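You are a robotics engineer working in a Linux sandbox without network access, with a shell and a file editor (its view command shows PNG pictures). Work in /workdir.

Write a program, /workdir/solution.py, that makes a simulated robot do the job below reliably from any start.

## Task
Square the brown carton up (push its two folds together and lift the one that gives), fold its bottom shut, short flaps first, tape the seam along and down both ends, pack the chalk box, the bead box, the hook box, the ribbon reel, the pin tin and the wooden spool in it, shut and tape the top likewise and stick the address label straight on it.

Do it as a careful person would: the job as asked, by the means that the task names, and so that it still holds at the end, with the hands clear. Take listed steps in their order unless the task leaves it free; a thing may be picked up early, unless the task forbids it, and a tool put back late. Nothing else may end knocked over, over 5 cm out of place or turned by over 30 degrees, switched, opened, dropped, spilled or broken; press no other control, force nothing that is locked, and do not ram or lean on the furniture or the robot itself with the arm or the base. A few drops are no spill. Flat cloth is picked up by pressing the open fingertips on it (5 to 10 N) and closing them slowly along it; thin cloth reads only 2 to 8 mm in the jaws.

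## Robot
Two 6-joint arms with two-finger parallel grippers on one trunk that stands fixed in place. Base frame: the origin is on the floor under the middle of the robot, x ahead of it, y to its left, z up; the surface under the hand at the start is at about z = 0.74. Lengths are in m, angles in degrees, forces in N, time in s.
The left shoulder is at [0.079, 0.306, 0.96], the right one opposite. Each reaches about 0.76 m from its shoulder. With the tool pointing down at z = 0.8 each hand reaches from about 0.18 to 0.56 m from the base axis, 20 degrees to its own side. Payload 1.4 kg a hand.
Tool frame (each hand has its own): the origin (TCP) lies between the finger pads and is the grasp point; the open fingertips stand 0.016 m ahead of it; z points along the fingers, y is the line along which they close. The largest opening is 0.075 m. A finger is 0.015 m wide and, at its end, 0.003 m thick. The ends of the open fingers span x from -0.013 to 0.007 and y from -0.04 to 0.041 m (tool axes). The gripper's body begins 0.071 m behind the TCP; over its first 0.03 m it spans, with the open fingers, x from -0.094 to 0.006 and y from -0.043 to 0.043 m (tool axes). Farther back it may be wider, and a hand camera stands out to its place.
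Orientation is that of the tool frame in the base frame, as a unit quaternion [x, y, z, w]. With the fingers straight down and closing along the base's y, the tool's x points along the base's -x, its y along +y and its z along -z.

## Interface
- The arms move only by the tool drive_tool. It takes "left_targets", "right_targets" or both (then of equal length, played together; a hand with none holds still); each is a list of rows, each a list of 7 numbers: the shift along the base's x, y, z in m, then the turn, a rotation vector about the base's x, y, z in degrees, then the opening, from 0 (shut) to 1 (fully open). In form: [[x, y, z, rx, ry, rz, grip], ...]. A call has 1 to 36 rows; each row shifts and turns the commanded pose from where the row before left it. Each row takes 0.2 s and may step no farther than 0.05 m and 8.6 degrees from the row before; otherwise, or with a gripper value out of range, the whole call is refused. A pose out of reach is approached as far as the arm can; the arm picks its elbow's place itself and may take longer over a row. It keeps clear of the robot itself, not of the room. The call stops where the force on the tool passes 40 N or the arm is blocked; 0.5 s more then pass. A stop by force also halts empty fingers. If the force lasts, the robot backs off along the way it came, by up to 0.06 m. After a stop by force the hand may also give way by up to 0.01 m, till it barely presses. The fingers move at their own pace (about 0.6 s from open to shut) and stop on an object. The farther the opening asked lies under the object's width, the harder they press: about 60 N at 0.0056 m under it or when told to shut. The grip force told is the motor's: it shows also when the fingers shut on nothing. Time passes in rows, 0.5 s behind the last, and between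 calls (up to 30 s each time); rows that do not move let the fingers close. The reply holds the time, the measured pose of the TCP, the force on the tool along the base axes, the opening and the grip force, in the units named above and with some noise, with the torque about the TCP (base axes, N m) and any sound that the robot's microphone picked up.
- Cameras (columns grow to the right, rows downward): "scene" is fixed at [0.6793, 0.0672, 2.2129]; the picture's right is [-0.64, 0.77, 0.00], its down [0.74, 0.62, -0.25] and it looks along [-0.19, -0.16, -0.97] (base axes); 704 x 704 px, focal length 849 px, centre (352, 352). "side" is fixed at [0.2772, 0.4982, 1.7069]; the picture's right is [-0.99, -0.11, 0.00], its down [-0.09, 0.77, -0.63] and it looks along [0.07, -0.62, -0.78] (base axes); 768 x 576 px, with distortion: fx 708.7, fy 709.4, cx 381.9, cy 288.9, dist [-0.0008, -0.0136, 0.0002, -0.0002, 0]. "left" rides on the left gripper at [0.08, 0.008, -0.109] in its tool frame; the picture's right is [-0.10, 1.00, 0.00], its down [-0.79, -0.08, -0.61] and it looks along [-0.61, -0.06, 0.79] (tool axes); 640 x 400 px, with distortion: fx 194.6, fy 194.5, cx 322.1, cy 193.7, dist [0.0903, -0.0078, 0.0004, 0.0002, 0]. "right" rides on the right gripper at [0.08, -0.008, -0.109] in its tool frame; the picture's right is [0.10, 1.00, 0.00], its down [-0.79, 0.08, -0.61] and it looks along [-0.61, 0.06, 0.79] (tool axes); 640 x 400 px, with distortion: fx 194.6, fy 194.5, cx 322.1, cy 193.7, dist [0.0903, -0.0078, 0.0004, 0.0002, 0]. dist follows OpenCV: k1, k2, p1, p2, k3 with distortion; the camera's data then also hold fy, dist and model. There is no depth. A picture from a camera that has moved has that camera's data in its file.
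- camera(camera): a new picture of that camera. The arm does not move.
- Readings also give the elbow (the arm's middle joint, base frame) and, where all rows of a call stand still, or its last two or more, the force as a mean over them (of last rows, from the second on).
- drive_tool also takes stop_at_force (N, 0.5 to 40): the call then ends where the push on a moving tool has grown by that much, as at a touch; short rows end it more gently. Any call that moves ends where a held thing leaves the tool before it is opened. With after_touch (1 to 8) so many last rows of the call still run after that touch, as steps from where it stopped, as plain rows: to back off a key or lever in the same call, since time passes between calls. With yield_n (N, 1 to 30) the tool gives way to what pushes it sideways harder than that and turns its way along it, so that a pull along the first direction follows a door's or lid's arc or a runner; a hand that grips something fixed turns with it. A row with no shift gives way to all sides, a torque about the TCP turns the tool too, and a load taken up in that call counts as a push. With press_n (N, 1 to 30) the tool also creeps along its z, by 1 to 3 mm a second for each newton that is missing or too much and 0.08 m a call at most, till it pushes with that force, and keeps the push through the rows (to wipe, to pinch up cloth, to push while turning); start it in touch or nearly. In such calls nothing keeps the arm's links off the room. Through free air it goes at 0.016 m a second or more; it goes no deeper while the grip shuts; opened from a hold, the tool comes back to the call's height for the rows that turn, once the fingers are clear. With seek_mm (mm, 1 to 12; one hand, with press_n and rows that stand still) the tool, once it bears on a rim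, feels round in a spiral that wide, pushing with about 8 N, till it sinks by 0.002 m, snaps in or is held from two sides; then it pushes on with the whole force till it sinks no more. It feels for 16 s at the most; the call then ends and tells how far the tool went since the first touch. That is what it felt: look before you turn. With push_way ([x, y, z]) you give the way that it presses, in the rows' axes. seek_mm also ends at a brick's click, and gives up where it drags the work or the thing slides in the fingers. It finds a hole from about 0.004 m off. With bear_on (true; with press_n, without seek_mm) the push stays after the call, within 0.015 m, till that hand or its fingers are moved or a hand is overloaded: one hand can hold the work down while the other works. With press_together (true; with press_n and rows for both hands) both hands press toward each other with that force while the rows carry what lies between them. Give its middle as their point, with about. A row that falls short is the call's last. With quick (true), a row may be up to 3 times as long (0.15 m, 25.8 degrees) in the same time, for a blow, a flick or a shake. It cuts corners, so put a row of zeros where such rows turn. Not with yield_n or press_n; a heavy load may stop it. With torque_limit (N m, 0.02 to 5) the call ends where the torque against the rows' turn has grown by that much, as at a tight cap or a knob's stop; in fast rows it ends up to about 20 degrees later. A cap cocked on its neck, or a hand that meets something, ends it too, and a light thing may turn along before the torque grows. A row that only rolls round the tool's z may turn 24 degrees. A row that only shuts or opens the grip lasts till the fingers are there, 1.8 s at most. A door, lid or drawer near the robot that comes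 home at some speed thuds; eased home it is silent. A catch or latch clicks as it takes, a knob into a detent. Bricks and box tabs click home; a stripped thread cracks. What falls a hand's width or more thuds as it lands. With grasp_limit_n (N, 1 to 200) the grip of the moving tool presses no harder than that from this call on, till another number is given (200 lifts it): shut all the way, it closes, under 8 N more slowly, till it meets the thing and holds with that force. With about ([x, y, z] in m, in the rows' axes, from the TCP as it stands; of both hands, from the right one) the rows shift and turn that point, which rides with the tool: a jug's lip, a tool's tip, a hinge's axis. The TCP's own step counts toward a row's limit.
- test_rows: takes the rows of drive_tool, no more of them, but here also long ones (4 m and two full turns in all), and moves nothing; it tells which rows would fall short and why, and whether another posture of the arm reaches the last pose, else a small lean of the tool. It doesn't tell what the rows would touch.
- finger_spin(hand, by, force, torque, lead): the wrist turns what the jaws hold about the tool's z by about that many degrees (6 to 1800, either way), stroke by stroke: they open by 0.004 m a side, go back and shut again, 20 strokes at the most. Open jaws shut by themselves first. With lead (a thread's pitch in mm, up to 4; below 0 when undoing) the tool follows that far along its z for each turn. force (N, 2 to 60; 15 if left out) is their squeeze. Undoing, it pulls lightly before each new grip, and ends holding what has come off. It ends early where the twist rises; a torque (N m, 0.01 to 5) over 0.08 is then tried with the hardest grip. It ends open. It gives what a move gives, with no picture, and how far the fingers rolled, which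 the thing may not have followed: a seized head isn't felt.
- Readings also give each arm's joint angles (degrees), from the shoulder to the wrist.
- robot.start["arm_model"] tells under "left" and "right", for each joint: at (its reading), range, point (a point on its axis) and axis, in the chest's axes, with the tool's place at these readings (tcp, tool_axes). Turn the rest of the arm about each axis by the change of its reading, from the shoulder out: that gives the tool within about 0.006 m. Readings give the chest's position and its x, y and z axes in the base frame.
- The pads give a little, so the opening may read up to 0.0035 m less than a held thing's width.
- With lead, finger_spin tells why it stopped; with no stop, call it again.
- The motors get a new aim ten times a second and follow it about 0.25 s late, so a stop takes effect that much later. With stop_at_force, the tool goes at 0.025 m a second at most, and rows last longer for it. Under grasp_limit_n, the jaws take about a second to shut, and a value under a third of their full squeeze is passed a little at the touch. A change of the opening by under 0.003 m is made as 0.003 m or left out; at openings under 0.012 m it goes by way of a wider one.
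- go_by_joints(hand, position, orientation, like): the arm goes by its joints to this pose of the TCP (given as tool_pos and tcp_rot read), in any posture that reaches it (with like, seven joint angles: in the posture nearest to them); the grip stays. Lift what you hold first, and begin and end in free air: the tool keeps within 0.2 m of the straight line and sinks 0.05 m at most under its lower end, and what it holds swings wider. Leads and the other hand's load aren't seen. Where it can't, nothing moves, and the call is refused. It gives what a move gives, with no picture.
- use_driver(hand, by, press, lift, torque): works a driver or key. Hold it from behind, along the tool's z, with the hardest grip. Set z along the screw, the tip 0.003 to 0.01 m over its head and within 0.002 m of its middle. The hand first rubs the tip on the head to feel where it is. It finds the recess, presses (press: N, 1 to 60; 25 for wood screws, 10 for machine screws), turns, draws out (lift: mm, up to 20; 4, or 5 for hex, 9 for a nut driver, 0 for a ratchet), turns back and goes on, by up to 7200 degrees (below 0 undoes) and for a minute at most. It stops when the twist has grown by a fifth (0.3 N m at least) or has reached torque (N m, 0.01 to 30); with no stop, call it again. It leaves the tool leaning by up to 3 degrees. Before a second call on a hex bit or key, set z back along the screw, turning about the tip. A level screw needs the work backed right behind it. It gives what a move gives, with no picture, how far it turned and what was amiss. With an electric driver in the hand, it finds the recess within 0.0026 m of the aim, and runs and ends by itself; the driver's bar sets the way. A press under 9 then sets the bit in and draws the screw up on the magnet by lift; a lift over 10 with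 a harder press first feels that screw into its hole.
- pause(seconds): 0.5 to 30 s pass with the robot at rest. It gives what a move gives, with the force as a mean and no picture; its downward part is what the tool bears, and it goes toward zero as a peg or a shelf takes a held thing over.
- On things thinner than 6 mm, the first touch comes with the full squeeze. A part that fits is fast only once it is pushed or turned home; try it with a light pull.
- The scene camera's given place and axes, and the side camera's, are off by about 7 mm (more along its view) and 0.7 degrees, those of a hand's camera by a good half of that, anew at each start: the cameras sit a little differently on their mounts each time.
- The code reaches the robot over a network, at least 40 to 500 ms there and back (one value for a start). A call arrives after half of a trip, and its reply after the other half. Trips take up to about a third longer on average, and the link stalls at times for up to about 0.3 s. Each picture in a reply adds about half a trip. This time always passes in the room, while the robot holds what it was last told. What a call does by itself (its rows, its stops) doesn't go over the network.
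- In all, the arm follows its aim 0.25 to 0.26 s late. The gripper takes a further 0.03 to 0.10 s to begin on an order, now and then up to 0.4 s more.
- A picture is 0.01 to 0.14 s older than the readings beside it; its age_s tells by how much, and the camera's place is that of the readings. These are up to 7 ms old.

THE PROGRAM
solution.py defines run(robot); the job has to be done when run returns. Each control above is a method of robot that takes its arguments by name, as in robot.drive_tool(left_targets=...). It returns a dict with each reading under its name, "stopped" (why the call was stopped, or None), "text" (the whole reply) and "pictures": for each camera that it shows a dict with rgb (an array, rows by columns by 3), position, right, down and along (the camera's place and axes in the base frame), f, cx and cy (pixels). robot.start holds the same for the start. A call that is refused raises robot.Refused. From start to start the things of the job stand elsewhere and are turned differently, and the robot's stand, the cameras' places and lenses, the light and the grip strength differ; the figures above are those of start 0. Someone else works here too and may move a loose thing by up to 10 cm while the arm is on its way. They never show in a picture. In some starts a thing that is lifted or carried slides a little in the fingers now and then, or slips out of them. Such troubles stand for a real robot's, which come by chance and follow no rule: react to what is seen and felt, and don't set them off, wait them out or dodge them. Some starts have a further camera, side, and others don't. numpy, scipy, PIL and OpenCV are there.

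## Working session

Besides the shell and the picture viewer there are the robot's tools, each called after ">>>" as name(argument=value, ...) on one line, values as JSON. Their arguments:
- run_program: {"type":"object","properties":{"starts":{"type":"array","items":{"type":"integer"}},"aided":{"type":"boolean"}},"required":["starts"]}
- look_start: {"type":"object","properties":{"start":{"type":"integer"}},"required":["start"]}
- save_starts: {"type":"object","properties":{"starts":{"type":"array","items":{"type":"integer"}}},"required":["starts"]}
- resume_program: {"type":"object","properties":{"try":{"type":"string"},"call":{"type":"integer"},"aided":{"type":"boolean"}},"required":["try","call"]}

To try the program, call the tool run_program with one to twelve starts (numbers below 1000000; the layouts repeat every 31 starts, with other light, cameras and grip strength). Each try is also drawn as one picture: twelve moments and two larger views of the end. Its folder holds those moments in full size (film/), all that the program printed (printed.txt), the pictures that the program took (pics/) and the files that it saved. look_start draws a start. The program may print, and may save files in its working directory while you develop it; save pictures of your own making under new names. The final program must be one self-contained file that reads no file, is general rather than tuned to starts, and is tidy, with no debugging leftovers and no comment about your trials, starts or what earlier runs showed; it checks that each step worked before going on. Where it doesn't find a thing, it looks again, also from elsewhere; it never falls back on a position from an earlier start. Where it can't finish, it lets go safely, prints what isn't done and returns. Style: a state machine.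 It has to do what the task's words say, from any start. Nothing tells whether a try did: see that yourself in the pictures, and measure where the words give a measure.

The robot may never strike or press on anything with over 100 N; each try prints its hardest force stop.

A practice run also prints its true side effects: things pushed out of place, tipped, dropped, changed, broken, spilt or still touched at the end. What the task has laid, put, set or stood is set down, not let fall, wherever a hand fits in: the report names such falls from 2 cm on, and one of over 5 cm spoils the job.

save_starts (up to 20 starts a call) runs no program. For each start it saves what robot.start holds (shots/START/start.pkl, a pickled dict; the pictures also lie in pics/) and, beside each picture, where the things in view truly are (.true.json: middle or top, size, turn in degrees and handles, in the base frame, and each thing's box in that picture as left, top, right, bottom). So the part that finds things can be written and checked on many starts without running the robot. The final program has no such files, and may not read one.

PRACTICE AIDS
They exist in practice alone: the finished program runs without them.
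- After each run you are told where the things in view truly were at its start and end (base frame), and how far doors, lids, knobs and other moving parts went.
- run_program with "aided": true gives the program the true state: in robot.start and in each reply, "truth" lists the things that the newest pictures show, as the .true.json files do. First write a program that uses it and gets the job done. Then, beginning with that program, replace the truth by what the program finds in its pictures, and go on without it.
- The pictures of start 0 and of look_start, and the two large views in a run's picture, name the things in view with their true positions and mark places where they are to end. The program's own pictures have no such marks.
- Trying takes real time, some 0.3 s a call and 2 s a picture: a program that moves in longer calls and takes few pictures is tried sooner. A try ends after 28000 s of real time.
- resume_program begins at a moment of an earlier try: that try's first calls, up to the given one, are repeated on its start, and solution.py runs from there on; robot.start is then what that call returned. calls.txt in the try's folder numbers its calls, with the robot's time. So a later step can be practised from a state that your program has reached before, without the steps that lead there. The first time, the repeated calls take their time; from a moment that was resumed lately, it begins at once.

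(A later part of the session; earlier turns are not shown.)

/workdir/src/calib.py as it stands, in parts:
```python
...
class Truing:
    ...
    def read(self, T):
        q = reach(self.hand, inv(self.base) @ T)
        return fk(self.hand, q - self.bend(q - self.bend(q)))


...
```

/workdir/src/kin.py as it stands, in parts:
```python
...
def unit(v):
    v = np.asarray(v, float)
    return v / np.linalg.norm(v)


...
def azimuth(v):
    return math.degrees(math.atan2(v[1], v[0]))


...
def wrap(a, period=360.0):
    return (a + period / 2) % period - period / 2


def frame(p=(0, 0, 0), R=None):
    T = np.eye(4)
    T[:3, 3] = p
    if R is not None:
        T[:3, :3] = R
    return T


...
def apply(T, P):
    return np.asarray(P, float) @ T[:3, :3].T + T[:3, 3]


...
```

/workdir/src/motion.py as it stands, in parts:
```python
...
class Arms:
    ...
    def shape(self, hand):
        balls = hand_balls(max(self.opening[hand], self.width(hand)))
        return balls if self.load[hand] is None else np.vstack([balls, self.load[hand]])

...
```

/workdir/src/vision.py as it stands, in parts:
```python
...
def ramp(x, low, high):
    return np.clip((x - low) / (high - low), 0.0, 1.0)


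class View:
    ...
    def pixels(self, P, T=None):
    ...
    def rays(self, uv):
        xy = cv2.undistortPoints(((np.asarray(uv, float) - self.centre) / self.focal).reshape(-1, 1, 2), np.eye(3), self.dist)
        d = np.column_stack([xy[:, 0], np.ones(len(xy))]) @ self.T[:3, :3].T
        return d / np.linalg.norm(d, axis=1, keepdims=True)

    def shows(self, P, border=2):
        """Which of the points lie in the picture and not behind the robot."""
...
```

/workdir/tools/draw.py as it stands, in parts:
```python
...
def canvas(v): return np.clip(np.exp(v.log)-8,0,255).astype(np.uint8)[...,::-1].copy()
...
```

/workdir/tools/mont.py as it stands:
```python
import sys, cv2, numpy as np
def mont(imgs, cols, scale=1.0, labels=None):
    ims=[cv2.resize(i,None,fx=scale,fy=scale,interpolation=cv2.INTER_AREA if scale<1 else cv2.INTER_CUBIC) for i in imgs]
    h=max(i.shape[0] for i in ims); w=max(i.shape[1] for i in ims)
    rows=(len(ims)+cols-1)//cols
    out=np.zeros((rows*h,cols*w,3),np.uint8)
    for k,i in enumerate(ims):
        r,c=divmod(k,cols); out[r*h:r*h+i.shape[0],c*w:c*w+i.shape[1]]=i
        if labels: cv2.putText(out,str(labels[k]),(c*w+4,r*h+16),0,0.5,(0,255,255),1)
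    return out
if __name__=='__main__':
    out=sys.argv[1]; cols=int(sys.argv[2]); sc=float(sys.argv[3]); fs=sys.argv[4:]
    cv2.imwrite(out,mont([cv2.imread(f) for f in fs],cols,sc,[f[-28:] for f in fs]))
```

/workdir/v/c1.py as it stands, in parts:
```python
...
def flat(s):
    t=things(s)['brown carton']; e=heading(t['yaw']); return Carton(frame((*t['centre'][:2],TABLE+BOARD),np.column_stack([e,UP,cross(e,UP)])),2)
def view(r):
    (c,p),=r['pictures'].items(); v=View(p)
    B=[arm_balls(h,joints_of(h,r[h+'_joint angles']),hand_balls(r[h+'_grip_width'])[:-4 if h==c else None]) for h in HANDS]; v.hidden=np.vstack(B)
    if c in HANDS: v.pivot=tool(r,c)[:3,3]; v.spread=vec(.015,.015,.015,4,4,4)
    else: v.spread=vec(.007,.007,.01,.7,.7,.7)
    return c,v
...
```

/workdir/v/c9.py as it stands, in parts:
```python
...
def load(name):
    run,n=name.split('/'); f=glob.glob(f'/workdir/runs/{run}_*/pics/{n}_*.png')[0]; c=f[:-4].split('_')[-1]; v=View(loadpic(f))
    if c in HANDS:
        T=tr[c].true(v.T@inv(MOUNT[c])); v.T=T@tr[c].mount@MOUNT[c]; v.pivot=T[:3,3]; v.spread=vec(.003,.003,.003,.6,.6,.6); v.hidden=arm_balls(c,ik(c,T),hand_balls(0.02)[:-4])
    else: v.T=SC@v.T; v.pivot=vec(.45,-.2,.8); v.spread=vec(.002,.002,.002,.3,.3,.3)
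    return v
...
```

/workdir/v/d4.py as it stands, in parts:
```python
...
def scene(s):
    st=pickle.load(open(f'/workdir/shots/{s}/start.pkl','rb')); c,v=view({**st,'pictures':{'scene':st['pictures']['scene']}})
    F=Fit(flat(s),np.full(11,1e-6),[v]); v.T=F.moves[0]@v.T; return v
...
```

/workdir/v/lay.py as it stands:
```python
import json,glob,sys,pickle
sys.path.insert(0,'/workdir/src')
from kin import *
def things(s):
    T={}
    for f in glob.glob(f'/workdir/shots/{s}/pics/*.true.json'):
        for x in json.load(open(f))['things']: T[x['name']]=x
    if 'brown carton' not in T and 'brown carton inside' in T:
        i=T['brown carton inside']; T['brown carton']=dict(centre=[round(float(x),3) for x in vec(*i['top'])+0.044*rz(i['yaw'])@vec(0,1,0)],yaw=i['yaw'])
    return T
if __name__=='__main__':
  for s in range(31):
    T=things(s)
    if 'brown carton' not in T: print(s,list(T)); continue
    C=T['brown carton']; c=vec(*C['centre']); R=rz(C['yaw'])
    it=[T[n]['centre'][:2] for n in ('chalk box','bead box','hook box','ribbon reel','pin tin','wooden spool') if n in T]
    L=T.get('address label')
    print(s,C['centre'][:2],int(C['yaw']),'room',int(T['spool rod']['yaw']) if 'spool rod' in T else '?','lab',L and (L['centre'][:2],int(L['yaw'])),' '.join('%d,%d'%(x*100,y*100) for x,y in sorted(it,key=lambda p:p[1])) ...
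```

```bash
cd /workdir && cat > src/find.py <<'E'
from calib import *


# ---------------------------------------------------------------- finding things by their tops

GREY, WHITE, PRINTED, DARK = (-0.08, 0, 0), (0.3, 0, 0), (0.2, 0, 0), (-0.8, -0.05, 0)
BLUE, PURPLE, ORANGE, GREEN = (-0.2, -0.77, 0), (-0.32, -0.11, -0.45), (-0.2, 0.95, 0.13), (-0.3, -0.35, 0.28)
RED, WOOD, BROWN = (-0.45, 0.8, -0.5), (-0.1, 0.46, 0.04), (-0.37, 0.59, 0.06)


def tone(colours):
    return np.tanh(np.asarray(colours, np.float32) * np.float32((1.3, 1.2, 2.0)))


class Stencil:
    """What the top of a thing looks like.

    A part is its middle, its radius or half sizes and its colour; later parts cover earlier ones.
    The table is expected in a border round them. The look repeats after the period, in degrees."""

    def __init__(self, height, period, border, *parts):
        self.height, self.period, self.border, self.parts = height, period, border, parts
        self.radius = max(np.linalg.norm(np.abs(p) + h) if np.ndim(h) else np.linalg.norm(p) + h for p, h, _ in parts)

    def outside(self, xy):
        """For each part, how far outside of it the points lie."""
        return [(np.abs(xy - p) - h).max(axis=-1) if np.ndim(h) else np.linalg.norm(xy - p, axis=-1) - h
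                for p, h, _ in self.parts]

    def paint(self, xy, cell, foot):
        """Tones and weights at the points; the thing's sides reach from its top as far as the foot."""
        outside = self.outside(xy)
        tones = np.broadcast_to(tone(GREY), xy.shape[:2] + (3,))
        for d, (_, _, colour) in zip(outside, self.parts):
            share = ramp(-d, -cell, cell)[..., None]
            tones = tones * (1 - share) + tone(colour) * share
        d = np.min(outside, axis=0)
        sides = np.min([self.outside(xy - s * foot) for s in (0.25, 0.5, 0.75, 1)], axis=(0, 1))
        weights = np.maximum(ramp(-d, -cell, 0), 0.5 * ramp(self.border - d, 0, cell) * ramp(sides, -cell, 0))
        tones = tones - (np.average(tones[..., 0], weights=weights), 0, 0)
        return tones.astype(np.float32), (weights / weights.sum()).astype(np.float32)


def box_top(size, colour):
    half = vec(*size[:2]) / 2
    return Stencil(size[2], 180, 0.01, ((0, 0), half, colour), ((0, 0), half * (0.86, 0.55), PRINTED))


def round_top(height, *rings):
    return Stencil(height, 0, 0.01, *[((0, 0), r, colour) for r, colour in rings])


ITEMS = {'chalk box': (0.056, 0.044, 0.024), 'bead box': (0.05, 0.036, 0.034), 'hook box': (0.058, 0.038, 0.02),
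         'ribbon reel': (0.052, 0.052, 0.028), 'pin tin': (0.046, 0.046, 0.026), 'wooden spool': (0.036, 0.036, 0.041)}
STENCILS = {
    'chalk box': box_top(ITEMS['chalk box'], BLUE),
    'bead box': box_top(ITEMS['bead box'], PURPLE),
    'hook box': box_top(ITEMS['hook box'], ORANGE),
    'ribbon reel': round_top(0.028, (0.026, WHITE), (0.0145, GREEN), (0.0045, DARK)),
    'pin tin': round_top(0.026, (0.023, WHITE), (0.0195, RED)),
    'wooden spool': round_top(0.041, (0.018, WOOD), (0.004, DARK)),
    'label': Stencil(0.075, 360, 0.008, ((0, 0.029), (0.058, 0.054), DARK), ((0, 0), (0.038, 0.057), WHITE),
                     ((0, -0.034), (0.026, 0.01), GREY)),
    'tape gun': Stencil(0.057, 360, 0.012, ((0.01, 0), (0.063, 0.0105), RED), ((0.128, 0.026), 0.053, ORANGE),
                        ((0.128, 0.026), 0.037, RED), ((0.232, -0.035), 0.013, DARK)),
    'rod block': Stencil(0.028, 180, 0.02, ((0, 0), (0.115, 0.025), BROWN)),
    'flat carton': Stencil(0.008, 180, 0.025, ((0, 0), (0.185, 0.125), BROWN))}


class Sighting:
    """Where a thing's top was seen, how it is turned and how well it matched (up to 1)."""

    def __init__(self, score, place, yaw):
        self.score, self.place, self.yaw = score, place, yaw
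        self.T = frame(place, rz(yaw))


def match(view, stencil, centre, reach, yaws, cell):
    """The best match of a stencil in the level plane through the centre, within a reach along x and y."""
    m = math.ceil((stencil.radius + stencil.border) / cell)
    nx, ny = (np.ceil(np.broadcast_to(reach, 2) / cell).astype(int) + m)
    xy = cell * np.stack(np.mgrid[-nx:nx + 1, -ny:ny + 1], axis=-1)
    P = centre + np.dstack([xy, 0 * xy[..., 0]])
    coarse = P[::3, ::3]
    shown = cv2.resize(view.shows(coarse.reshape(-1, 3)).reshape(coarse.shape[:2]).astype(np.float32), P.shape[1::-1])
    seen = tone(view.read(cv2.merge([view.light, view.warm, view.green]), view.pixels(P))) * shown[..., None]
    light, power = seen[..., 0].copy(), (seen * seen).sum(axis=2)
    eye = view.T[:3, 3] - centre
    foot = eye[:2] * stencil.height / max(eye[2] + stencil.height, 0.05)
    best = Sighting(-1.0, centre, 0.0)
    for yaw in yaws:
        R = rz(yaw)[:2, :2]
        tones, weights = stencil.paint(xy[nx - m:nx + m + 1, ny - m:ny + m + 1] @ R, cell, foot @ R)
        own = ((tones * tones).sum(axis=2) * weights).sum()
        both, mean, square = (cv2.matchTemplate(a, b, cv2.TM_CCORR)
                              for a, b in ((seen, tones * weights[..., None]), (light, weights), (power, weights)))
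        score = both / np.sqrt(own * (np.maximum(square - mean * mean, 0) + 0.1 * own))
        i, j = np.unravel_index(score.argmax(), score.shape)
        if score[i, j] > best.score:
            best = Sighting(float(score[i, j]), P[i + m, j + m], float(yaw))
    return best


def search(view, name, centre, reach, yaw=0.0, swing=180.0, floor=TABLE):
    """Looks for a thing that stands on a level floor, first coarsely and then finely."""
    stencil = STENCILS[name]
    centre, swing = vec(centre[0], centre[1], floor + stencil.height), min(swing, stencil.period / 2)
    cell = float(np.clip(stencil.radius / 16, 0.002, 0.005))
    step = min(15.0, math.degrees(4 * cell / stencil.radius))
    rough = match(view, stencil, centre, reach, yaw + np.arange(-swing, swing + 0.1, step), cell)
    turns = np.linspace(-0.7 * step, 0.7 * step, 11) if stencil.period else [0.0]
    return match(view, stencil, rough.place, 3 * cell, rough.yaw + np.array(turns), cell / 2.5)
E
cd v && cat > d5.py <<'E'
from d4 import *
from find import *
out={}
for s in range(31):
    v=scene(s); T=things(s); t0=time.time(); o=[]; out[s]={}
    for n in STENCILS:
        if n=='flat carton':
            S=search(v,n,(0.47,-0.25),(0.25,0.35),-90,45); C=flat(s); tp,ty=C.T[:3,3]+0.075*C.e,C.yaw
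        elif n=='tape gun': S=search(v,n,(0.42,-0.5),(0.25,0.3),10,40); tp=None
        elif n=='rod block': S=search(v,n,(0.5,0.32),(0.2,0.2),0,15); tp=None
        else:
            S=search(v,n,(0.48,0.05),(0.36,0.42),-90,180 if n!='label' else 55); t=T.get(n if n!='label' else 'address label')
            if not t: continue
            tp,ty=vec(*t['centre']),t['yaw']
        out[s][n]=S
        if tp is None: o.append('%s %.2f %d,%d,%d'%(n[:3],S.score,*(S.place[:2]*1000),S.yaw))
        else:
            e=np.linalg.norm((S.place-tp)[:2])*1000; p=STENCILS[n].period
            o.append('%s %.2f %s'%(n[:2],S.score,('%d/%d'%(e,wrap(S.yaw-ty,p) if p else 0) if e<20 else 'XX' if v.shows(tp[None])[0] else 'hid')))
    print(s,' | '.join(o),'%.1fs'%(time.time()-t0))
pickle.dump(out,open('d5.pkl','wb'))
E
python3 d5.py
```

```text
0 ch 0.88 3/0 | be 0.87 2/0 | ho 0.87 3/0 | ri 0.93 3/0 | pi 0.83 3/0 | wo 0.89 2/0 | la 0.92 3/0 | tap 0.93 277,-655,1 | rod 0.78 518,172,-6 | fl 0.83 5/0 3.2s
1 ch 0.83 0/0 | be 0.86 1/0 | ho 0.87 1/1 | ri 0.82 2/0 | pi 0.43 XX | wo 0.79 XX | la 0.91 2/0 | tap 0.92 470,-647,4 | rod 0.65 630,196,-1 | fl 0.87 2/1 3.1s
2 ch 0.34 hid | be 0.47 11/7 | ho 0.86 2/0 | ri 0.74 1/0 | pi 0.48 hid | wo 0.82 hid | la 0.92 2/0 | tap 0.93 477,-554,14 | rod 0.63 548,302,4 | fl 0.89 3/0 3.2s
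3 ch 0.85 2/0 | be 0.84 2/0 | ho 0.86 1/0 | ri 0.77 1/0 | pi 0.47 XX | wo 0.81 XX | la 0.88 1/0 | tap 0.93 392,-490,6 | rod 0.67 545,355,-1 | fl 0.90 2/0 3.1s
4 ch 0.86 0/0 | be 0.87 0/-1 | ho 0.88 0/0 | ri 0.88 0/0 | pi 0.82 1/0 | wo 0.88 2/0 | la 0.92 2/0 | tap 0.69 380,-618,1 | rod 0.78 530,230,-1 | fl 0.77 5/1 3.1s
5 ch 0.87 2/-1 | be 0.88 2/0 | ho 0.88 1/0 | ri 0.91 1/0 | pi 0.68 1/0 | wo 0.86 1/0 | la 0.92 2/0 | tap 0.93 375,-589,4 | rod 0.78 558,248,-3 | fl 0.93 2/0 3.1s
6 ch 0.88 0/0 | be 0.87 0/0 | ho 0.87 2/0 | ri 0.91 2/0 | pi 0.82 1/0 | wo 0.86 1/0 | la 0.91 2/0 | tap 0.93 452,-493,10 | rod 0.78 548,357,1 | fl 0.87 5/1 3.2s
7 ch 0.79 1/0 | be 0.34 hid | ho 0.88 3/0 | ri 0.41 hid | pi 0.47 2/0 | wo 0.88 2/0 | la 0.88 2/0 | tap 0.93 353,-532,7 | rod 0.75 478,314,0 | fl 0.54 hid 3.2s
8 ch 0.87 2/-1 | be 0.87 2/-1 | ho 0.87 4/0 | ri 0.92 2/0 | pi 0.69 2/0 | wo 0.85 2/0 | la 0.91 4/0 | tap 0.79 447,-571,-5 | rod 0.79 613,247,-2 | fl 0.92 1/-1 3.2s
9 ch 0.85 1/0 | be 0.87 1/0 | ho 0.85 1/1 | ri 0.93 1/0 | pi 0.87 1/0 | wo 0.81 XX | la 0.91 0/0 | tap 0.93 477,-601,10 | rod 0.80 575,252,3 | fl 0.93 2/0 3.1s
10 ch 0.88 2/0 | be 0.87 3/0 | ho 0.87 2/0 | ri 0.93 2/0 | pi 0.63 XX | wo 0.88 1/0 | la 0.91 2/0 | tap 0.93 392,-622,8 | rod 0.76 510,225,1 | fl 0.67 5/1 3.1s
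11 ch 0.88 1/0 | be 0.87 3/0 | ho 0.88 3/0 | ri 0.89 1/0 | pi 0.87 2/0 | wo 0.82 XX | la 0.91 2/0 | tap 0.82 466,-471,13 | rod 0.78 500,372,5 | fl 0.84 9/-2 3.1s
12 ch 0.87 2/0 | be 0.87 1/0 | ho 0.86 0/0 | ri 0.88 1/0 | pi 0.87 0/0 | wo 0.87 1/0 | la 0.91 2/0 | tap 0.93 327,-575,1 | rod 0.78 557,253,-5 | fl 0.92 1/0 3.1s
13 ch 0.31 hid | be 0.86 2/0 | ho 0.85 1/0 | ri 0.90 1/0 | pi 0.47 hid | wo 0.87 1/0 | la 0.92 1/0 | tap 0.89 321,-497,3 | rod 0.74 508,325,0 | fl 0.87 2/0 3.1s
14 ch 0.85 2/0 | be 0.87 2/0 | ho 0.87 2/0 | ri 0.86 2/0 | pi 0.86 2/0 | wo 0.89 1/0 | la 0.92 2/0 | tap 0.93 382,-560,3 | rod 0.77 567,280,-3 | fl 0.74 3/2 3.2s
15 ch 0.88 2/0 | be 0.85 2/0 | ho 0.88 1/-1 | ri 0.86 1/0 | pi 0.84 1/0 | wo 0.87 1/0 | la 0.93 1/0 | tap 0.59 210,-396,-20 | rod 0.73 472,165,-5 | fl 0.85 2/1 3.1s
16 ch 0.83 1/0 | be 0.34 hid | ho 0.87 1/-1 | ri 0.92 1/0 | pi 0.81 1/0 | wo 0.85 1/0 | la 0.90 2/0 | tap 0.93 394,-552,11 | rod 0.72 473,307,3 | fl 0.86 3/0 3.2s
17 ch 0.86 0/-1 | be 0.86 1/0 | ho 0.88 2/0 | ri 0.83 2/0 | pi 0.87 1/0 | wo 0.79 XX | la 0.91 2/0 | tap 0.73 453,-675,45 | rod 0.74 615,237,-5 | fl 0.78 5/2 3.1s
18 ch 0.44 2/0 | be 0.82 5/0 | ho 0.87 4/0 | ri 0.90 7/0 | pi 0.87 6/0 | wo 0.81 hid | la 0.90 5/0 | tap 0.93 375,-522,8 | rod 0.25 294,341,1 | fl 0.75 XX 3.2s
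19 ch 0.86 2/0 | be 0.88 2/0 | ho 0.88 3/0 | ri 0.88 3/0 | pi 0.85 2/0 | wo 0.80 hid | la 0.91 3/0 | tap 0.93 362,-558,11 | rod 0.22 716,419,-21 | fl 0.55 1/1 3.2s
20 ch 0.86 1/0 | be 0.86 1/0 | ho 0.88 2/0 | ri 0.33 hid | pi 0.87 1/0 | wo 0.82 XX | la 0.89 2/-1 | tap 0.93 297,-656,5 | rod 0.78 475,182,-3 | fl 0.91 1/0 3.2s
21 ch 0.85 2/0 | be 0.86 1/0 | ho 0.86 2/0 | ri 0.93 2/0 | pi 0.89 2/0 | wo 0.89 1/0 | la 0.92 1/0 | tap 0.93 445,-635,11 | rod 0.79 547,217,1 | fl 0.88 6/0 3.2s
22 ch 0.86 0/0 | be 0.88 1/0 | ho 0.89 0/0 | ri 0.93 1/0 | pi 0.86 0/0 | wo 0.90 0/0 | la 0.92 1/0 | tap 0.55 215,-218,-16 | rod 0.78 437,258,5 | fl 0.70 5/-1 3.2s
23 ch 0.88 1/0 | be 0.87 2/0 | ho 0.88 3/0 | ri 0.91 2/0 | pi 0.85 1/0 | wo 0.76 XX | la 0.91 4/0 | tap 0.82 302,-570,-6 | rod 0.75 490,245,-3 | fl 0.89 2/0 3.2s
24 ch 0.88 0/0 | be 0.88 0/0 | ho 0.86 0/1 | ri 0.92 1/0 | pi 0.88 1/0 | wo 0.83 XX | la 0.91 0/0 | tap 0.93 382,-532,4 | rod 0.80 572,307,-3 | fl 0.93 2/0 3.3s
25 ch 0.66 2/0 | be 0.89 2/0 | ho 0.88 2/-1 | ri 0.40 hid | pi 0.86 3/0 | wo 0.83 XX | la 0.92 5/-1 | tap 0.93 475,-437,12 | rod 0.79 515,418,7 | fl 0.80 5/1 3.1s
26 ch 0.83 1/0 | be 0.87 0/0 | ho 0.61 XX | ri 0.88 1/0 | pi 0.87 1/0 | wo 0.80 XX | la 0.89 1/0 | tap 0.94 420,-535,7 | rod 0.72 585,308,-2 | fl 0.92 1/0 3.2s
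27 ch 0.87 2/-1 | be 0.87 2/0 | ho 0.84 2/0 | ri 0.91 3/0 | pi 0.85 4/0 | wo 0.88 3/0 | la 0.91 3/0 | tap 0.93 303,-667,3 | rod 0.77 470,175,-2 | fl 0.52 hid 3.1s
28 ch 0.85 1/0 | be 0.85 2/0 | ho 0.85 1/0 | ri 0.82 2/0 | pi 0.88 1/0 | wo 0.82 XX | la 0.92 3/0 | tap 0.93 350,-603,1 | rod 0.71 560,228,-5 | fl 0.75 3/0 3.1s
29 ch 0.85 2/0 | be 0.87 2/0 | ho 0.84 1/0 | ri 0.92 2/0 | pi 0.89 1/0 | wo 0.81 XX | la 0.90 2/0 | tap 0.93 368,-627,3 | rod 0.77 577,210,-5 | fl 0.89 3/0 3.1s
30 ch 0.28 hid | be 0.68 2/0 | ho 0.65 hid | ri 0.38 hid | pi 0.87 1/0 | wo 0.83 XX | la 0.77 3/0 | tap 0.51 426,-184,51 | rod 0.80 425,390,4 | fl 0.73 4/3 3.1s
```

```bash
cd /workdir/v && cat > d6.py <<'E'
from d4 import *
from find import *
out=pickle.load(open('d5.pkl','rb')); ims=[]; L=(4,8,11,15,17,22,30,18,7,26,10,9)
for s in L:
    v=scene(s); X,Y=np.meshgrid(np.arange(1.0,0.1,-0.003),np.arange(0.55,-0.85,-0.003),indexing='ij')
    im=v.read(canvas(v),v.pixels(np.stack([X,Y,0*X+TABLE+0.03],-1)))
    for n,S in out[s].items():
        p=(int((0.55-S.place[1])/0.003),int((1-S.place[0])/0.003)); cv2.circle(im,p,2,(0,255,0),-1)
        if S.score<0.84: cv2.putText(im,n[:2],(p[0]+5,p[1]),0,0.45,(0,255,0),1)
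    ims.append(im)
cv2.imwrite('a.png',mont(ims,3,1,L))
E
python3 d6.py
```

```text
(no output)
```

View /workdir/v/a.png

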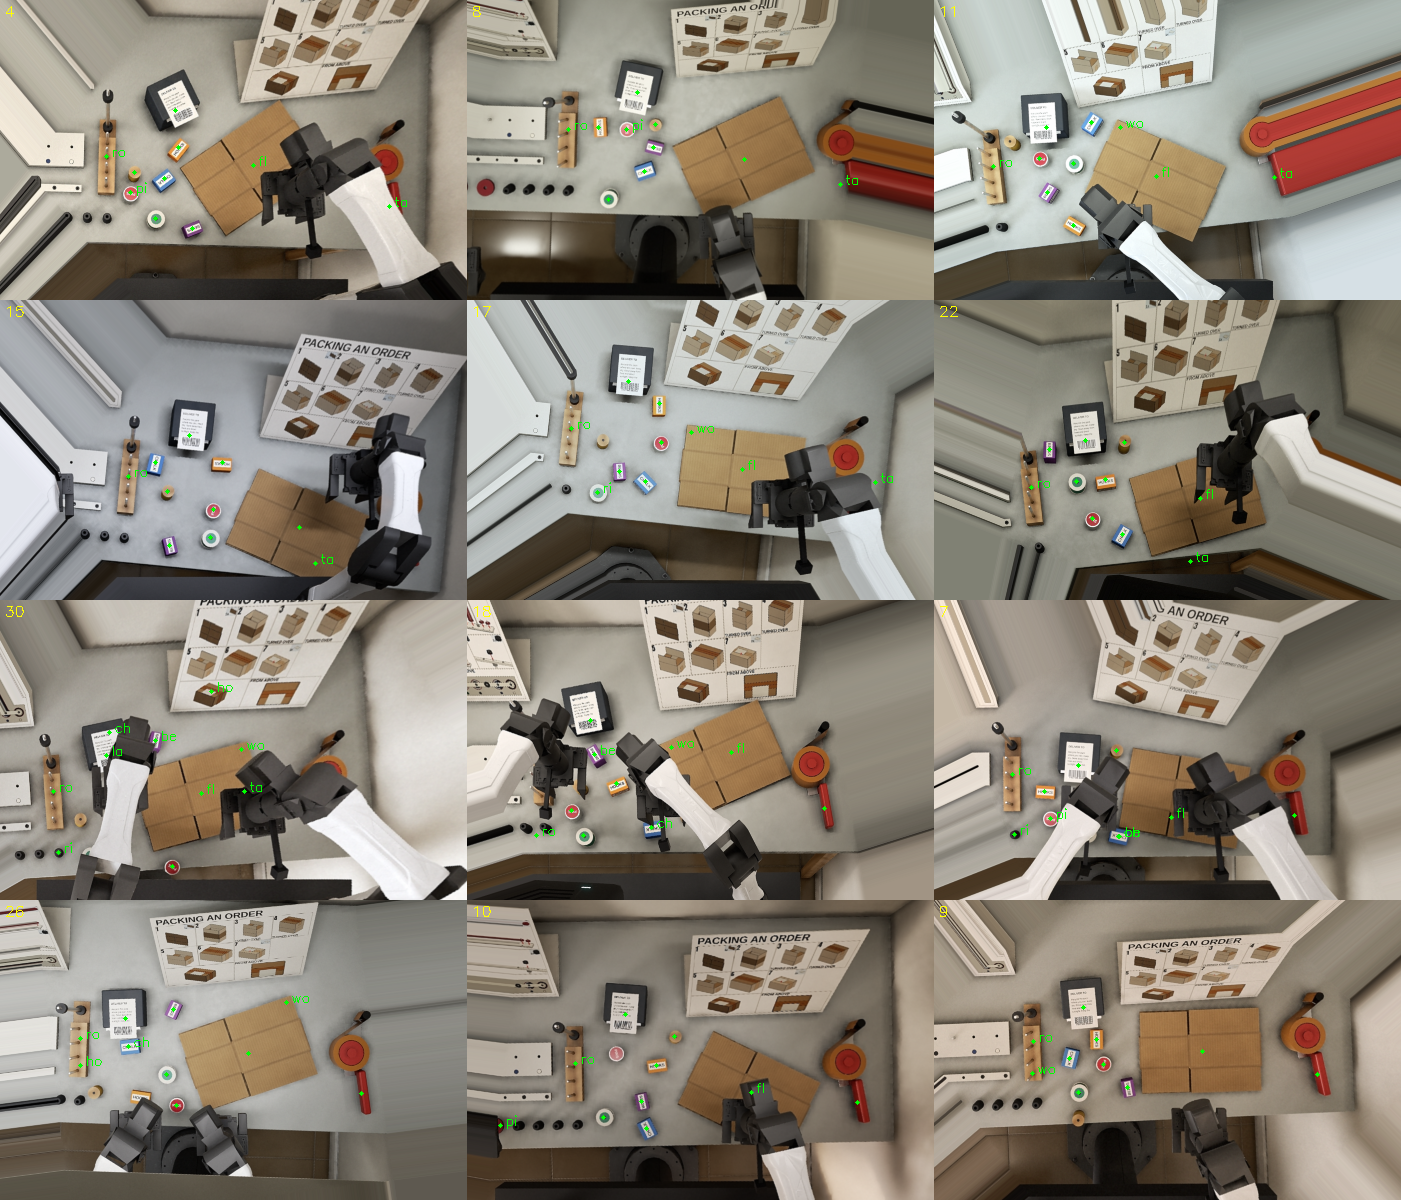

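```bash
cd /workdir && python3 - <<'E'
s=open('src/find.py').read()
s=s.replace("""        tones = tones - (np.average(tones[..., 0], weights=weights), 0, 0)
        return tones.astype(np.float32), (weights / weights.sum()).astype(np.float32)
""","""        return tones.astype(np.float32), (weights / weights.sum()).astype(np.float32)
""")
s=s.replace("""    light, power = seen[..., 0].copy(), (seen * seen).sum(axis=2)
""","""    planes, ignored = [*cv2.split(seen), (seen * seen).sum(axis=2)], np.float32((0.97, 0.75, 0.75))
""")
s=s.replace("""        own = ((tones * tones).sum(axis=2) * weights).sum()
        both, mean, square = (cv2.matchTemplate(a, b, cv2.TM_CCORR)
                              for a, b in ((seen, tones * weights[..., None]), (light, weights), (power, weights)))
        score = both / np.sqrt(own * (np.maximum(square - mean * mean, 0) + 0.1 * own))
""","""        pattern = (tones - ignored * (tones * weights[..., None]).sum(axis=(0, 1))) * weights[..., None]
        sums = np.dstack([cv2.matchTemplate(plane, weights, cv2.TM_CCORR) for plane in planes])
        own, power = (pattern * tones).sum(), np.maximum(sums[..., 3] - sums[..., :3] ** 2 @ ignored, 0)
        score = cv2.matchTemplate(seen, pattern, cv2.TM_CCORR) / np.sqrt(own * (power + 0.1 * own))
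""")
open('src/find.py','w').write(s)
E
cd v && python3 d5.py | cut -c1-150 | sed 's/ [0-5]\/-\?[01]//g' && cat > d7.py <<'E'
from d4 import *
from find import *
out=pickle.load(open('d5.pkl','rb')); ims=[]; hi=[]
for s in range(31):
    g,r=out[s]['tape gun'],out[s]['rod block']; v=scene(s)
    if g.score<0.85 or r.score<0.5: continue
    yaw=azimuth(r.place-g.place)-83.0; F=frame((*g.place[:2],TABLE),rz(yaw))
    print(s,round(yaw,1),round(g.yaw-yaw,1),round(r.yaw-yaw,1),apply(inv(F),r.place)[:2],'cam',v.T[:3,3])
E
python3 d7.py
```

```text
0 ch 0.86 | be 0.85 | ho 0.84 | ri 0.93 | pi 0.78 | wo 0.81 | la 0.92 | tap 0.91 277,-655,1 | rod 0.66 518,172,-6 | fl 0.7
1 ch 0.80 | be 0.83 | ho 0.85 | ri 0.81 | pi 0.37 XX | wo 0.73 | la 0.91 | tap 0.89 470,-647,4 | rod 0.56 630,196,-1 | fl 0.79
2 ch 0.31 hid | be 0.36 10/7 | ho 0.83 | ri 0.73 | pi 0.42 hid | wo 0.67 hid | la 0.92 | tap 0.91 477,-554,14 | rod 0.51 549,308,0 | fl 0.
3 ch 0.82 | be 0.81 | ho 0.84 | ri 0.76 | pi 0.43 XX | wo 0.79 | la 0.88 | tap 0.91 392,-490,6 | rod 0.58 545,355,-1 | fl 0.84
4 ch 0.83 | be 0.84 | ho 0.85 | ri 0.87 | pi 0.78 | wo 0.82 | la 0.93 | tap 0.58 380,-620,3 | rod 0.68 530,230,-1 | fl 0.
5 ch 0.85 | be 0.85 | ho 0.85 | ri 0.91 | pi 0.62 | wo 0.81 | la 0.93 | tap 0.91 375,-589,4 | rod 0.70 558,248,-3 | fl 0.
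6 ch 0.85 | be 0.85 | ho 0.85 | ri 0.90 | pi 0.78 | wo 0.80 | la 0.92 | tap 0.91 452,-493,10 | rod 0.69 548,357,1 | fl 0.7
7 ch 0.77 | be 0.35 hid | ho 0.86 | ri 0.41 hid | pi 0.42 | wo 0.82 | la 0.88 | tap 0.90 353,-532,7 | rod 0.65 478,314,0 | fl 0.37
8 ch 0.85 | be 0.85 | ho 0.85 | ri 0.92 | pi 0.64 | wo 0.77 | la 0.91 | tap 0.71 447,-571,-5 | rod 0.71 613,245,-2 | fl 
9 ch 0.82 | be 0.84 | ho 0.82 | ri 0.92 | pi 0.83 | wo 0.64 XX | la 0.91 | tap 0.90 477,-601,10 | rod 0.69 577,252,3 | fl 0.88
10 ch 0.85 | be 0.85 | ho 0.84 | ri 0.92 | pi 0.58 | wo 0.82 | la 0.92 | tap 0.91 392,-622,8 | rod 0.67 510,225,1 | fl 0.5
11 ch 0.86 | be 0.84 | ho 0.85 | ri 0.88 | pi 0.83 | wo 0.83 | la 0.91 | tap 0.74 466,-472,12 | rod 0.67 500,370,7 | fl 0.
12 ch 0.84 | be 0.85 | ho 0.84 | ri 0.88 | pi 0.83 | wo 0.79 | la 0.92 | tap 0.91 327,-575,1 | rod 0.68 556,254,-5 | fl 0.
13 ch 0.29 hid | be 0.83 | ho 0.82 | ri 0.90 | pi 0.42 hid | wo 0.78 | la 0.92 | tap 0.83 321,-497,3 | rod 0.63 510,325,0 | fl 0.7
14 ch 0.82 | be 0.84 | ho 0.84 | ri 0.85 | pi 0.84 | wo 0.83 | la 0.92 | tap 0.90 382,-560,3 | rod 0.68 567,280,-3 | fl 0.
15 ch 0.86 | be 0.82 | ho 0.85 | ri 0.85 | pi 0.80 | wo 0.82 | la 0.93 | tap 0.43 208,-406,-18 | rod 0.64 470,165,-5 | fl
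16 ch 0.80 | be 0.36 hid | ho 0.85 | ri 0.92 | pi 0.76 | wo 0.79 | la 0.90 | tap 0.91 394,-552,11 | rod 0.63 473,307,3 | fl 0
17 ch 0.84 | be 0.83 | ho 0.85 | ri 0.82 | pi 0.84 | wo 0.61 XX | la 0.92 | tap 0.63 453,-675,45 | rod 0.66 615,237,-5 | fl 0
18 ch 0.40 | be 0.78 | ho 0.84 | ri 0.90 7/0 | pi 0.84 6/0 | wo 0.65 hid | la 0.90 | tap 0.90 375,-522,8 | rod 0.21 443,217,-2 | fl 0.
19 ch 0.83 | be 0.86 | ho 0.85 | ri 0.88 | pi 0.81 | wo 0.62 hid | la 0.92 | tap 0.91 362,-558,11 | rod 0.14 337,171,7 | fl 0.
20 ch 0.84 | be 0.84 | ho 0.85 | ri 0.35 hid | pi 0.83 | wo 0.67 XX | la 0.89 | tap 0.91 297,-656,5 | rod 0.68 475,182,-3 | fl 0.
21 ch 0.81 | be 0.83 | ho 0.83 | ri 0.93 | pi 0.85 | wo 0.82 | la 0.92 | tap 0.91 445,-635,11 | rod 0.68 547,217,3 | fl 0.
22 ch 0.84 | be 0.85 | ho 0.87 | ri 0.93 | pi 0.82 | wo 0.84 | la 0.92 | tap 0.38 211,-230,-13 | rod 0.69 437,258,5 | fl 0
23 ch 0.86 | be 0.85 | ho 0.85 | ri 0.91 | pi 0.81 | wo 0.75 | la 0.92 | tap 0.74 302,-572,-5 | rod 0.67 490,245,-3 | fl 0
24 ch 0.85 | be 0.85 | ho 0.84 | ri 0.92 | pi 0.83 | wo 0.69 XX | la 0.92 | tap 0.91 382,-532,4 | rod 0.72 572,307,-3 | fl 0.8
25 ch 0.61 | be 0.87 | ho 0.85 | ri 0.42 hid | pi 0.81 | wo 0.80 | la 0.93 | tap 0.90 475,-437,12 | rod 0.69 515,418,7 | fl 
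26 ch 0.80 | be 0.84 | ho 0.55 2/4 | ri 0.88 | pi 0.83 | wo 0.61 XX | la 0.90 | tap 0.91 420,-535,7 | rod 0.62 585,308,-2 | fl 0.8
27 ch 0.85 | be 0.85 | ho 0.82 | ri 0.90 | pi 0.81 | wo 0.81 | la 0.92 | tap 0.90 305,-669,4 | rod 0.68 470,175,-2 | fl 0
28 ch 0.82 | be 0.81 | ho 0.81 | ri 0.81 | pi 0.84 | wo 0.67 XX | la 0.92 | tap 0.90 350,-603,1 | rod 0.63 560,228,-5 | fl 0.6
29 ch 0.82 | be 0.84 | ho 0.81 | ri 0.92 | pi 0.86 | wo 0.76 | la 0.91 | tap 0.91 368,-627,3 | rod 0.67 577,210,-5 | fl 0.
30 ch 0.27 hid | be 0.62 | ho 0.50 hid | ri 0.40 hid | pi 0.82 | wo 0.69 XX | la 0.77 | tap 0.35 419,-184,47 | rod 0.70 425,390,4 | fl 0.5
0 -9.2 10.3 2.6 [0.1  0.85] cam [0.68 0.06 2.2 ]
1 -3.7 8.1 2.6 [0.1  0.85] cam [0.56 0.24 1.9 ]
2 2.2 12.7 -3.2 [0.11 0.86] cam [ 0.38 -0.33  1.81]
3 -3.3 9.6 2.1 [0.1  0.85] cam [0.66 0.13 1.76]
5 -5.3 9.7 1.4 [0.1  0.85] cam [ 0.58 -0.09  1.85]
6 0.6 9.7 1.1 [0.1  0.85] cam [0.57 0.1  1.8 ]
7 -1.4 8.4 1.8 [0.1  0.85] cam [0.32 0.12 1.74]
9 0.3 10.0 2.8 [0.1  0.85] cam [0.72 0.04 1.83]
10 -0.9 9.9 2.7 [0.1  0.85] cam [ 0.47 -0.02  1.86]
12 -8.4 10.1 3.1 [0.1  0.85] cam [0.62 0.02 1.84]
14 -5.4 8.5 1.5 [0.1  0.85] cam [0.17 0.28 2.13]
16 1.8 9.8 1.3 [0.11 0.86] cam [0.6  0.11 2.16]
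20 -5.0 10.1 1.1 [0.1  0.85] cam [ 0.62 -0.21  1.78]
21 0.2 11.5 2.9 [0.1  0.85] cam [ 0.69 -0.24  1.82]
24 -5.8 10.1 1.9 [0.1  0.85] cam [0.77 0.02 1.78]
25 4.3 8.6 2.9 [0.1  0.85] cam [0.34 0.2  1.72]
26 -4.1 11.1 1.5 [0.1  0.85] cam [ 0.63 -0.08  2.1 ]
27 -4.1 9.0 1.5 [0.1  0.85] cam [0.16 0.06 1.88]
28 -7.2 8.9 1.9 [0.1  0.85] cam [0.27 0.14 1.82]
29 -7.0 10.1 1.8 [0.11 0.86] cam [ 0.65 -0.03  1.88]
```

```bash
cd /workdir/v && cat > d7.py <<'E'
from d4 import *
from find import *
out=pickle.load(open('d5.pkl','rb')); H=(0,0.1,0.2,0.28); ims={h:[] for h in H}
X,Y=np.meshgrid(np.arange(0.8,-0.25,-0.002),np.arange(1.25,-0.25,-0.002),indexing='ij')
for s in range(31):
    g,r=out[s]['tape gun'],out[s]['rod block']; v=scene(s)
    if g.score<0.85 or r.score<0.55: continue
    yaw=azimuth(r.place-g.place)-81.0; F=frame((*g.place[:2],TABLE),rz(yaw))
    for h in H:
        P=apply(F,np.stack([X,Y,0*X+h],-1)); im=v.read(canvas(v),v.pixels(P)).astype(np.float16)
        ok=cv2.resize(v.shows(P[::4,::4].reshape(-1,3)).reshape(P[::4,::4].shape[:2]).astype(np.uint8),X.shape[::-1]); im[ok==0]=np.nan; ims[h].append(im)
print(apply(inv(F),r.place))
O=[]
for h in H:
    A=np.sort(np.array(ims[h]),0); n=(~np.isnan(A)).sum(0); im=np.nan_to_num(np.take_along_axis(A,(n//2)[None],0)[0]).astype(np.uint8).copy()
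    for x in np.arange(-0.2,0.8,0.1):
        for y in np.arange(-0.2,1.25,0.1): cv2.circle(im,(int((1.25-y)/0.002),int((0.8-x)/0.002)),3 if abs(x)+abs(y)<.01 else 1,(0,255,0),-1)
    O.append(im)
cv2.imwrite('a.png',mont(O,2,1,H))
E
python3 d7.py
```

```text
[-0.03  1.02  0.03]
```

View /workdir/v/a.png

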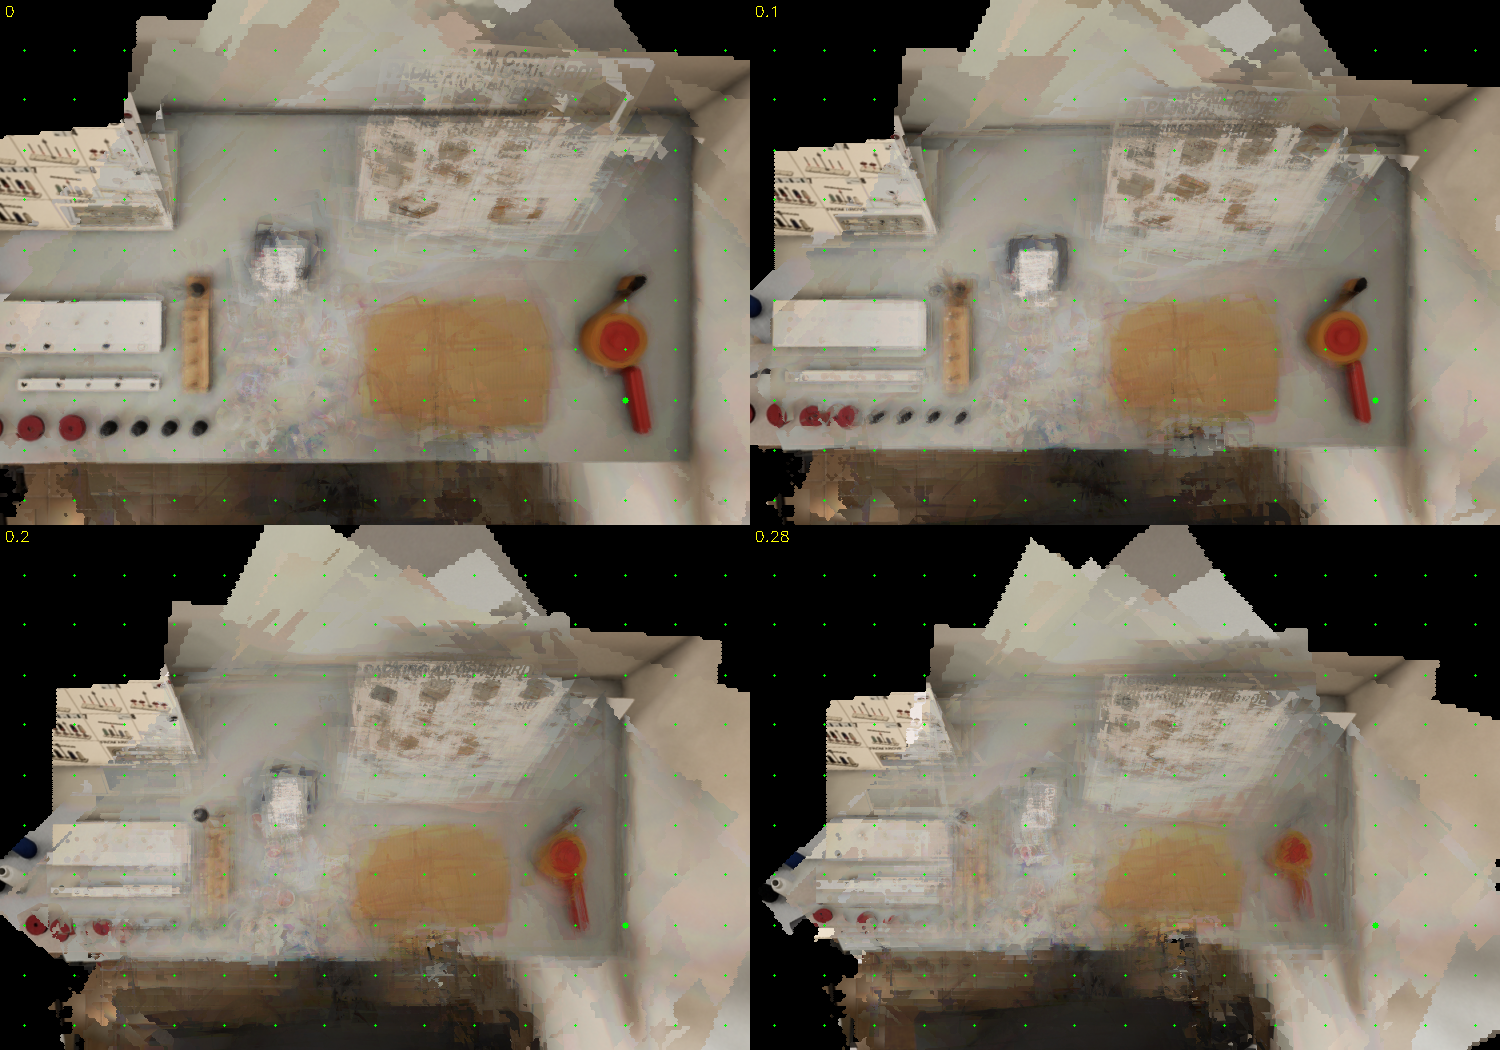

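```bash
cd /workdir/v && python3 - <<'E'
import sys; sys.path.insert(0,'/workdir/tools')
from mont import *
cv2.imwrite('a.png',mont([cv2.imread(f'/workdir/shots/0/pics/000_{c}.png') for c in('scene','side')],2))
E
grep -rh -i -E "sheet|card|instruction" ../runs/072_start16/*.txt ../shots/*/pics/*.true.json -o | sort | uniq -c
```

```text
(no output)
```

View /workdir/v/a.png

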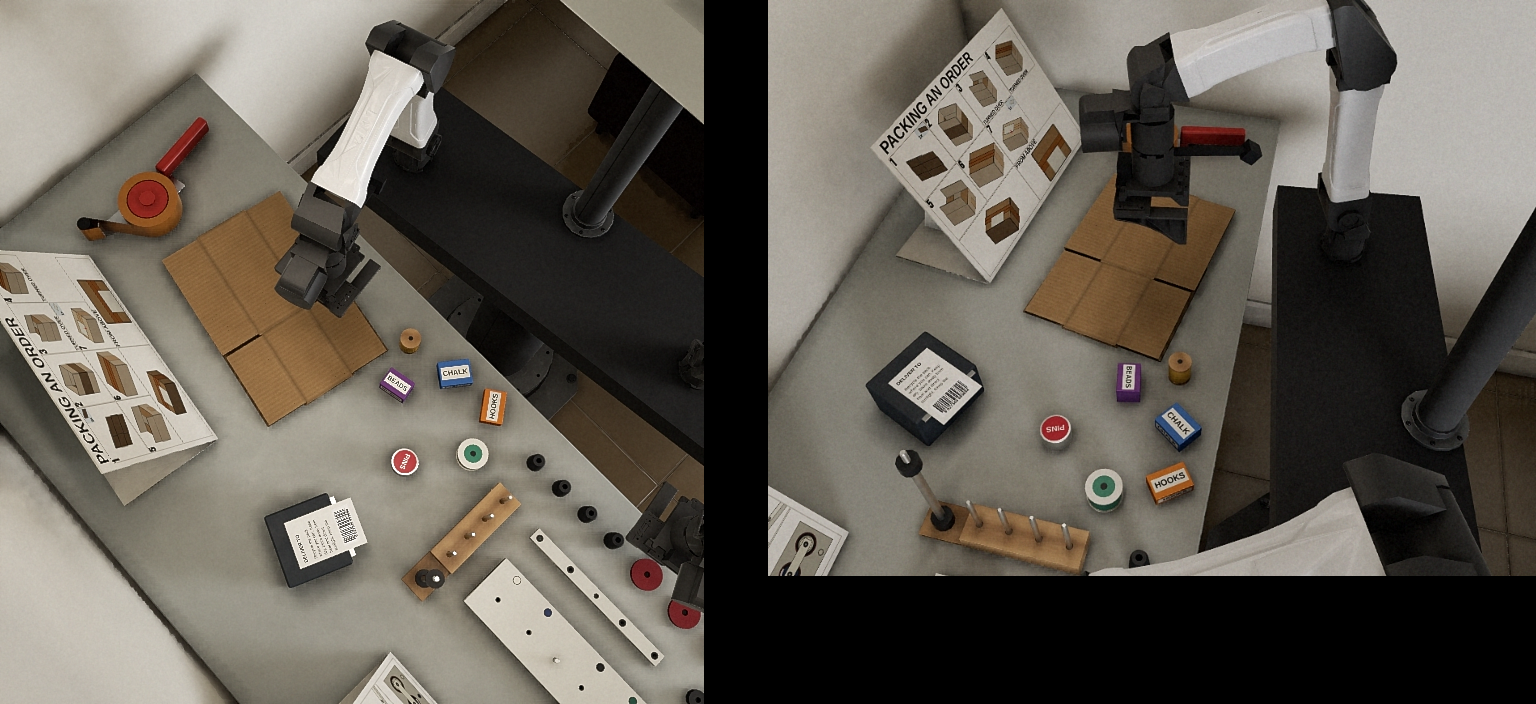

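```bash
cd /workdir/v && cat > d8.py <<'E'
from d4 import *
st=pickle.load(open('/workdir/shots/0/start.pkl','rb')); V=[]
for c in('scene','side'):
    _,v=view({**st,'pictures':{c:st['pictures'][c]}}); v.T=Fit(flat(0),np.full(11,1e-6),[v]).moves[0]@v.T; V.append(v)
def tri(a,b):
    A=0;B=0
    for v,p in zip(V,(a,b)):
        d=v.rays([p])[0]; M=np.eye(3)-np.outer(d,d); A=A+M; B=B+M@v.T[:3,3]
    return np.linalg.solve(A,B)
np.set_printoptions(precision=3)
a,b=tri((101,476),(103,150)),tri((215,438),(223,279)); d=V[0].rays([(89,257)])[0]; c=V[0].T[:3,3]+d*(b[2]-V[0].T[2,3])/d[2]
print(a,b,c,np.linalg.norm(a-b),np.linalg.norm(c-b),np.degrees(np.arccos(unit(a-b)[2])))
E
python3 d8.py
```

```text
[ 0.796 -0.29   0.991] [ 0.646 -0.258  0.743] [ 0.548 -0.656  0.743] 0.2918212996071284 0.4100796503920386 31.63847997356485
```

```bash
cd /workdir && python3 - <<'E'
s=open('src/find.py').read()
s=s.replace("""    'flat carton':""","""    'sheet': Stencil(0.003, 360, 0.025, ((0.03, 0), (0.03, 0.205), PRINTED), ((0.035, 0.1), (0.018, 0.04), BROWN),
                     ((0.035, -0.1), (0.018, 0.05), BROWN)),
    'flat carton':""")
open('src/find.py','w').write(s)
E
cd v && cat > d9.py <<'E'
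from d4 import *
from find import *
out=pickle.load(open('d5.pkl','rb')); ims=[]
for s in range(31):
    v=scene(s); r=out[s]['rod block']
    c=r.place+(0.17,-0.5,0) if r.score>0.5 else out[s]['tape gun'].place+(0.3,0.35,0)
    S=search(v,'sheet',c,(0.12,0.12),0,25)
    X,Y=np.meshgrid(np.arange(0.15,-0.1,-0.002),np.arange(0.28,-0.28,-0.002),indexing='ij')
    im=v.read(canvas(v),v.pixels(apply(S.T,np.stack([X,Y,0*X],-1)))); cv2.rectangle(im,(37,45),(243,75),(0,255,0),1); ims.append((im,'%d %.2f'%(s,S.score))); out[s]['sheet']=S
cv2.imwrite('a.png',mont([i for i,_ in ims],5,1,[l for _,l in ims])); pickle.dump(out,open('d5.pkl','wb'))
E
python3 d9.py
```

```text
(no output)
```

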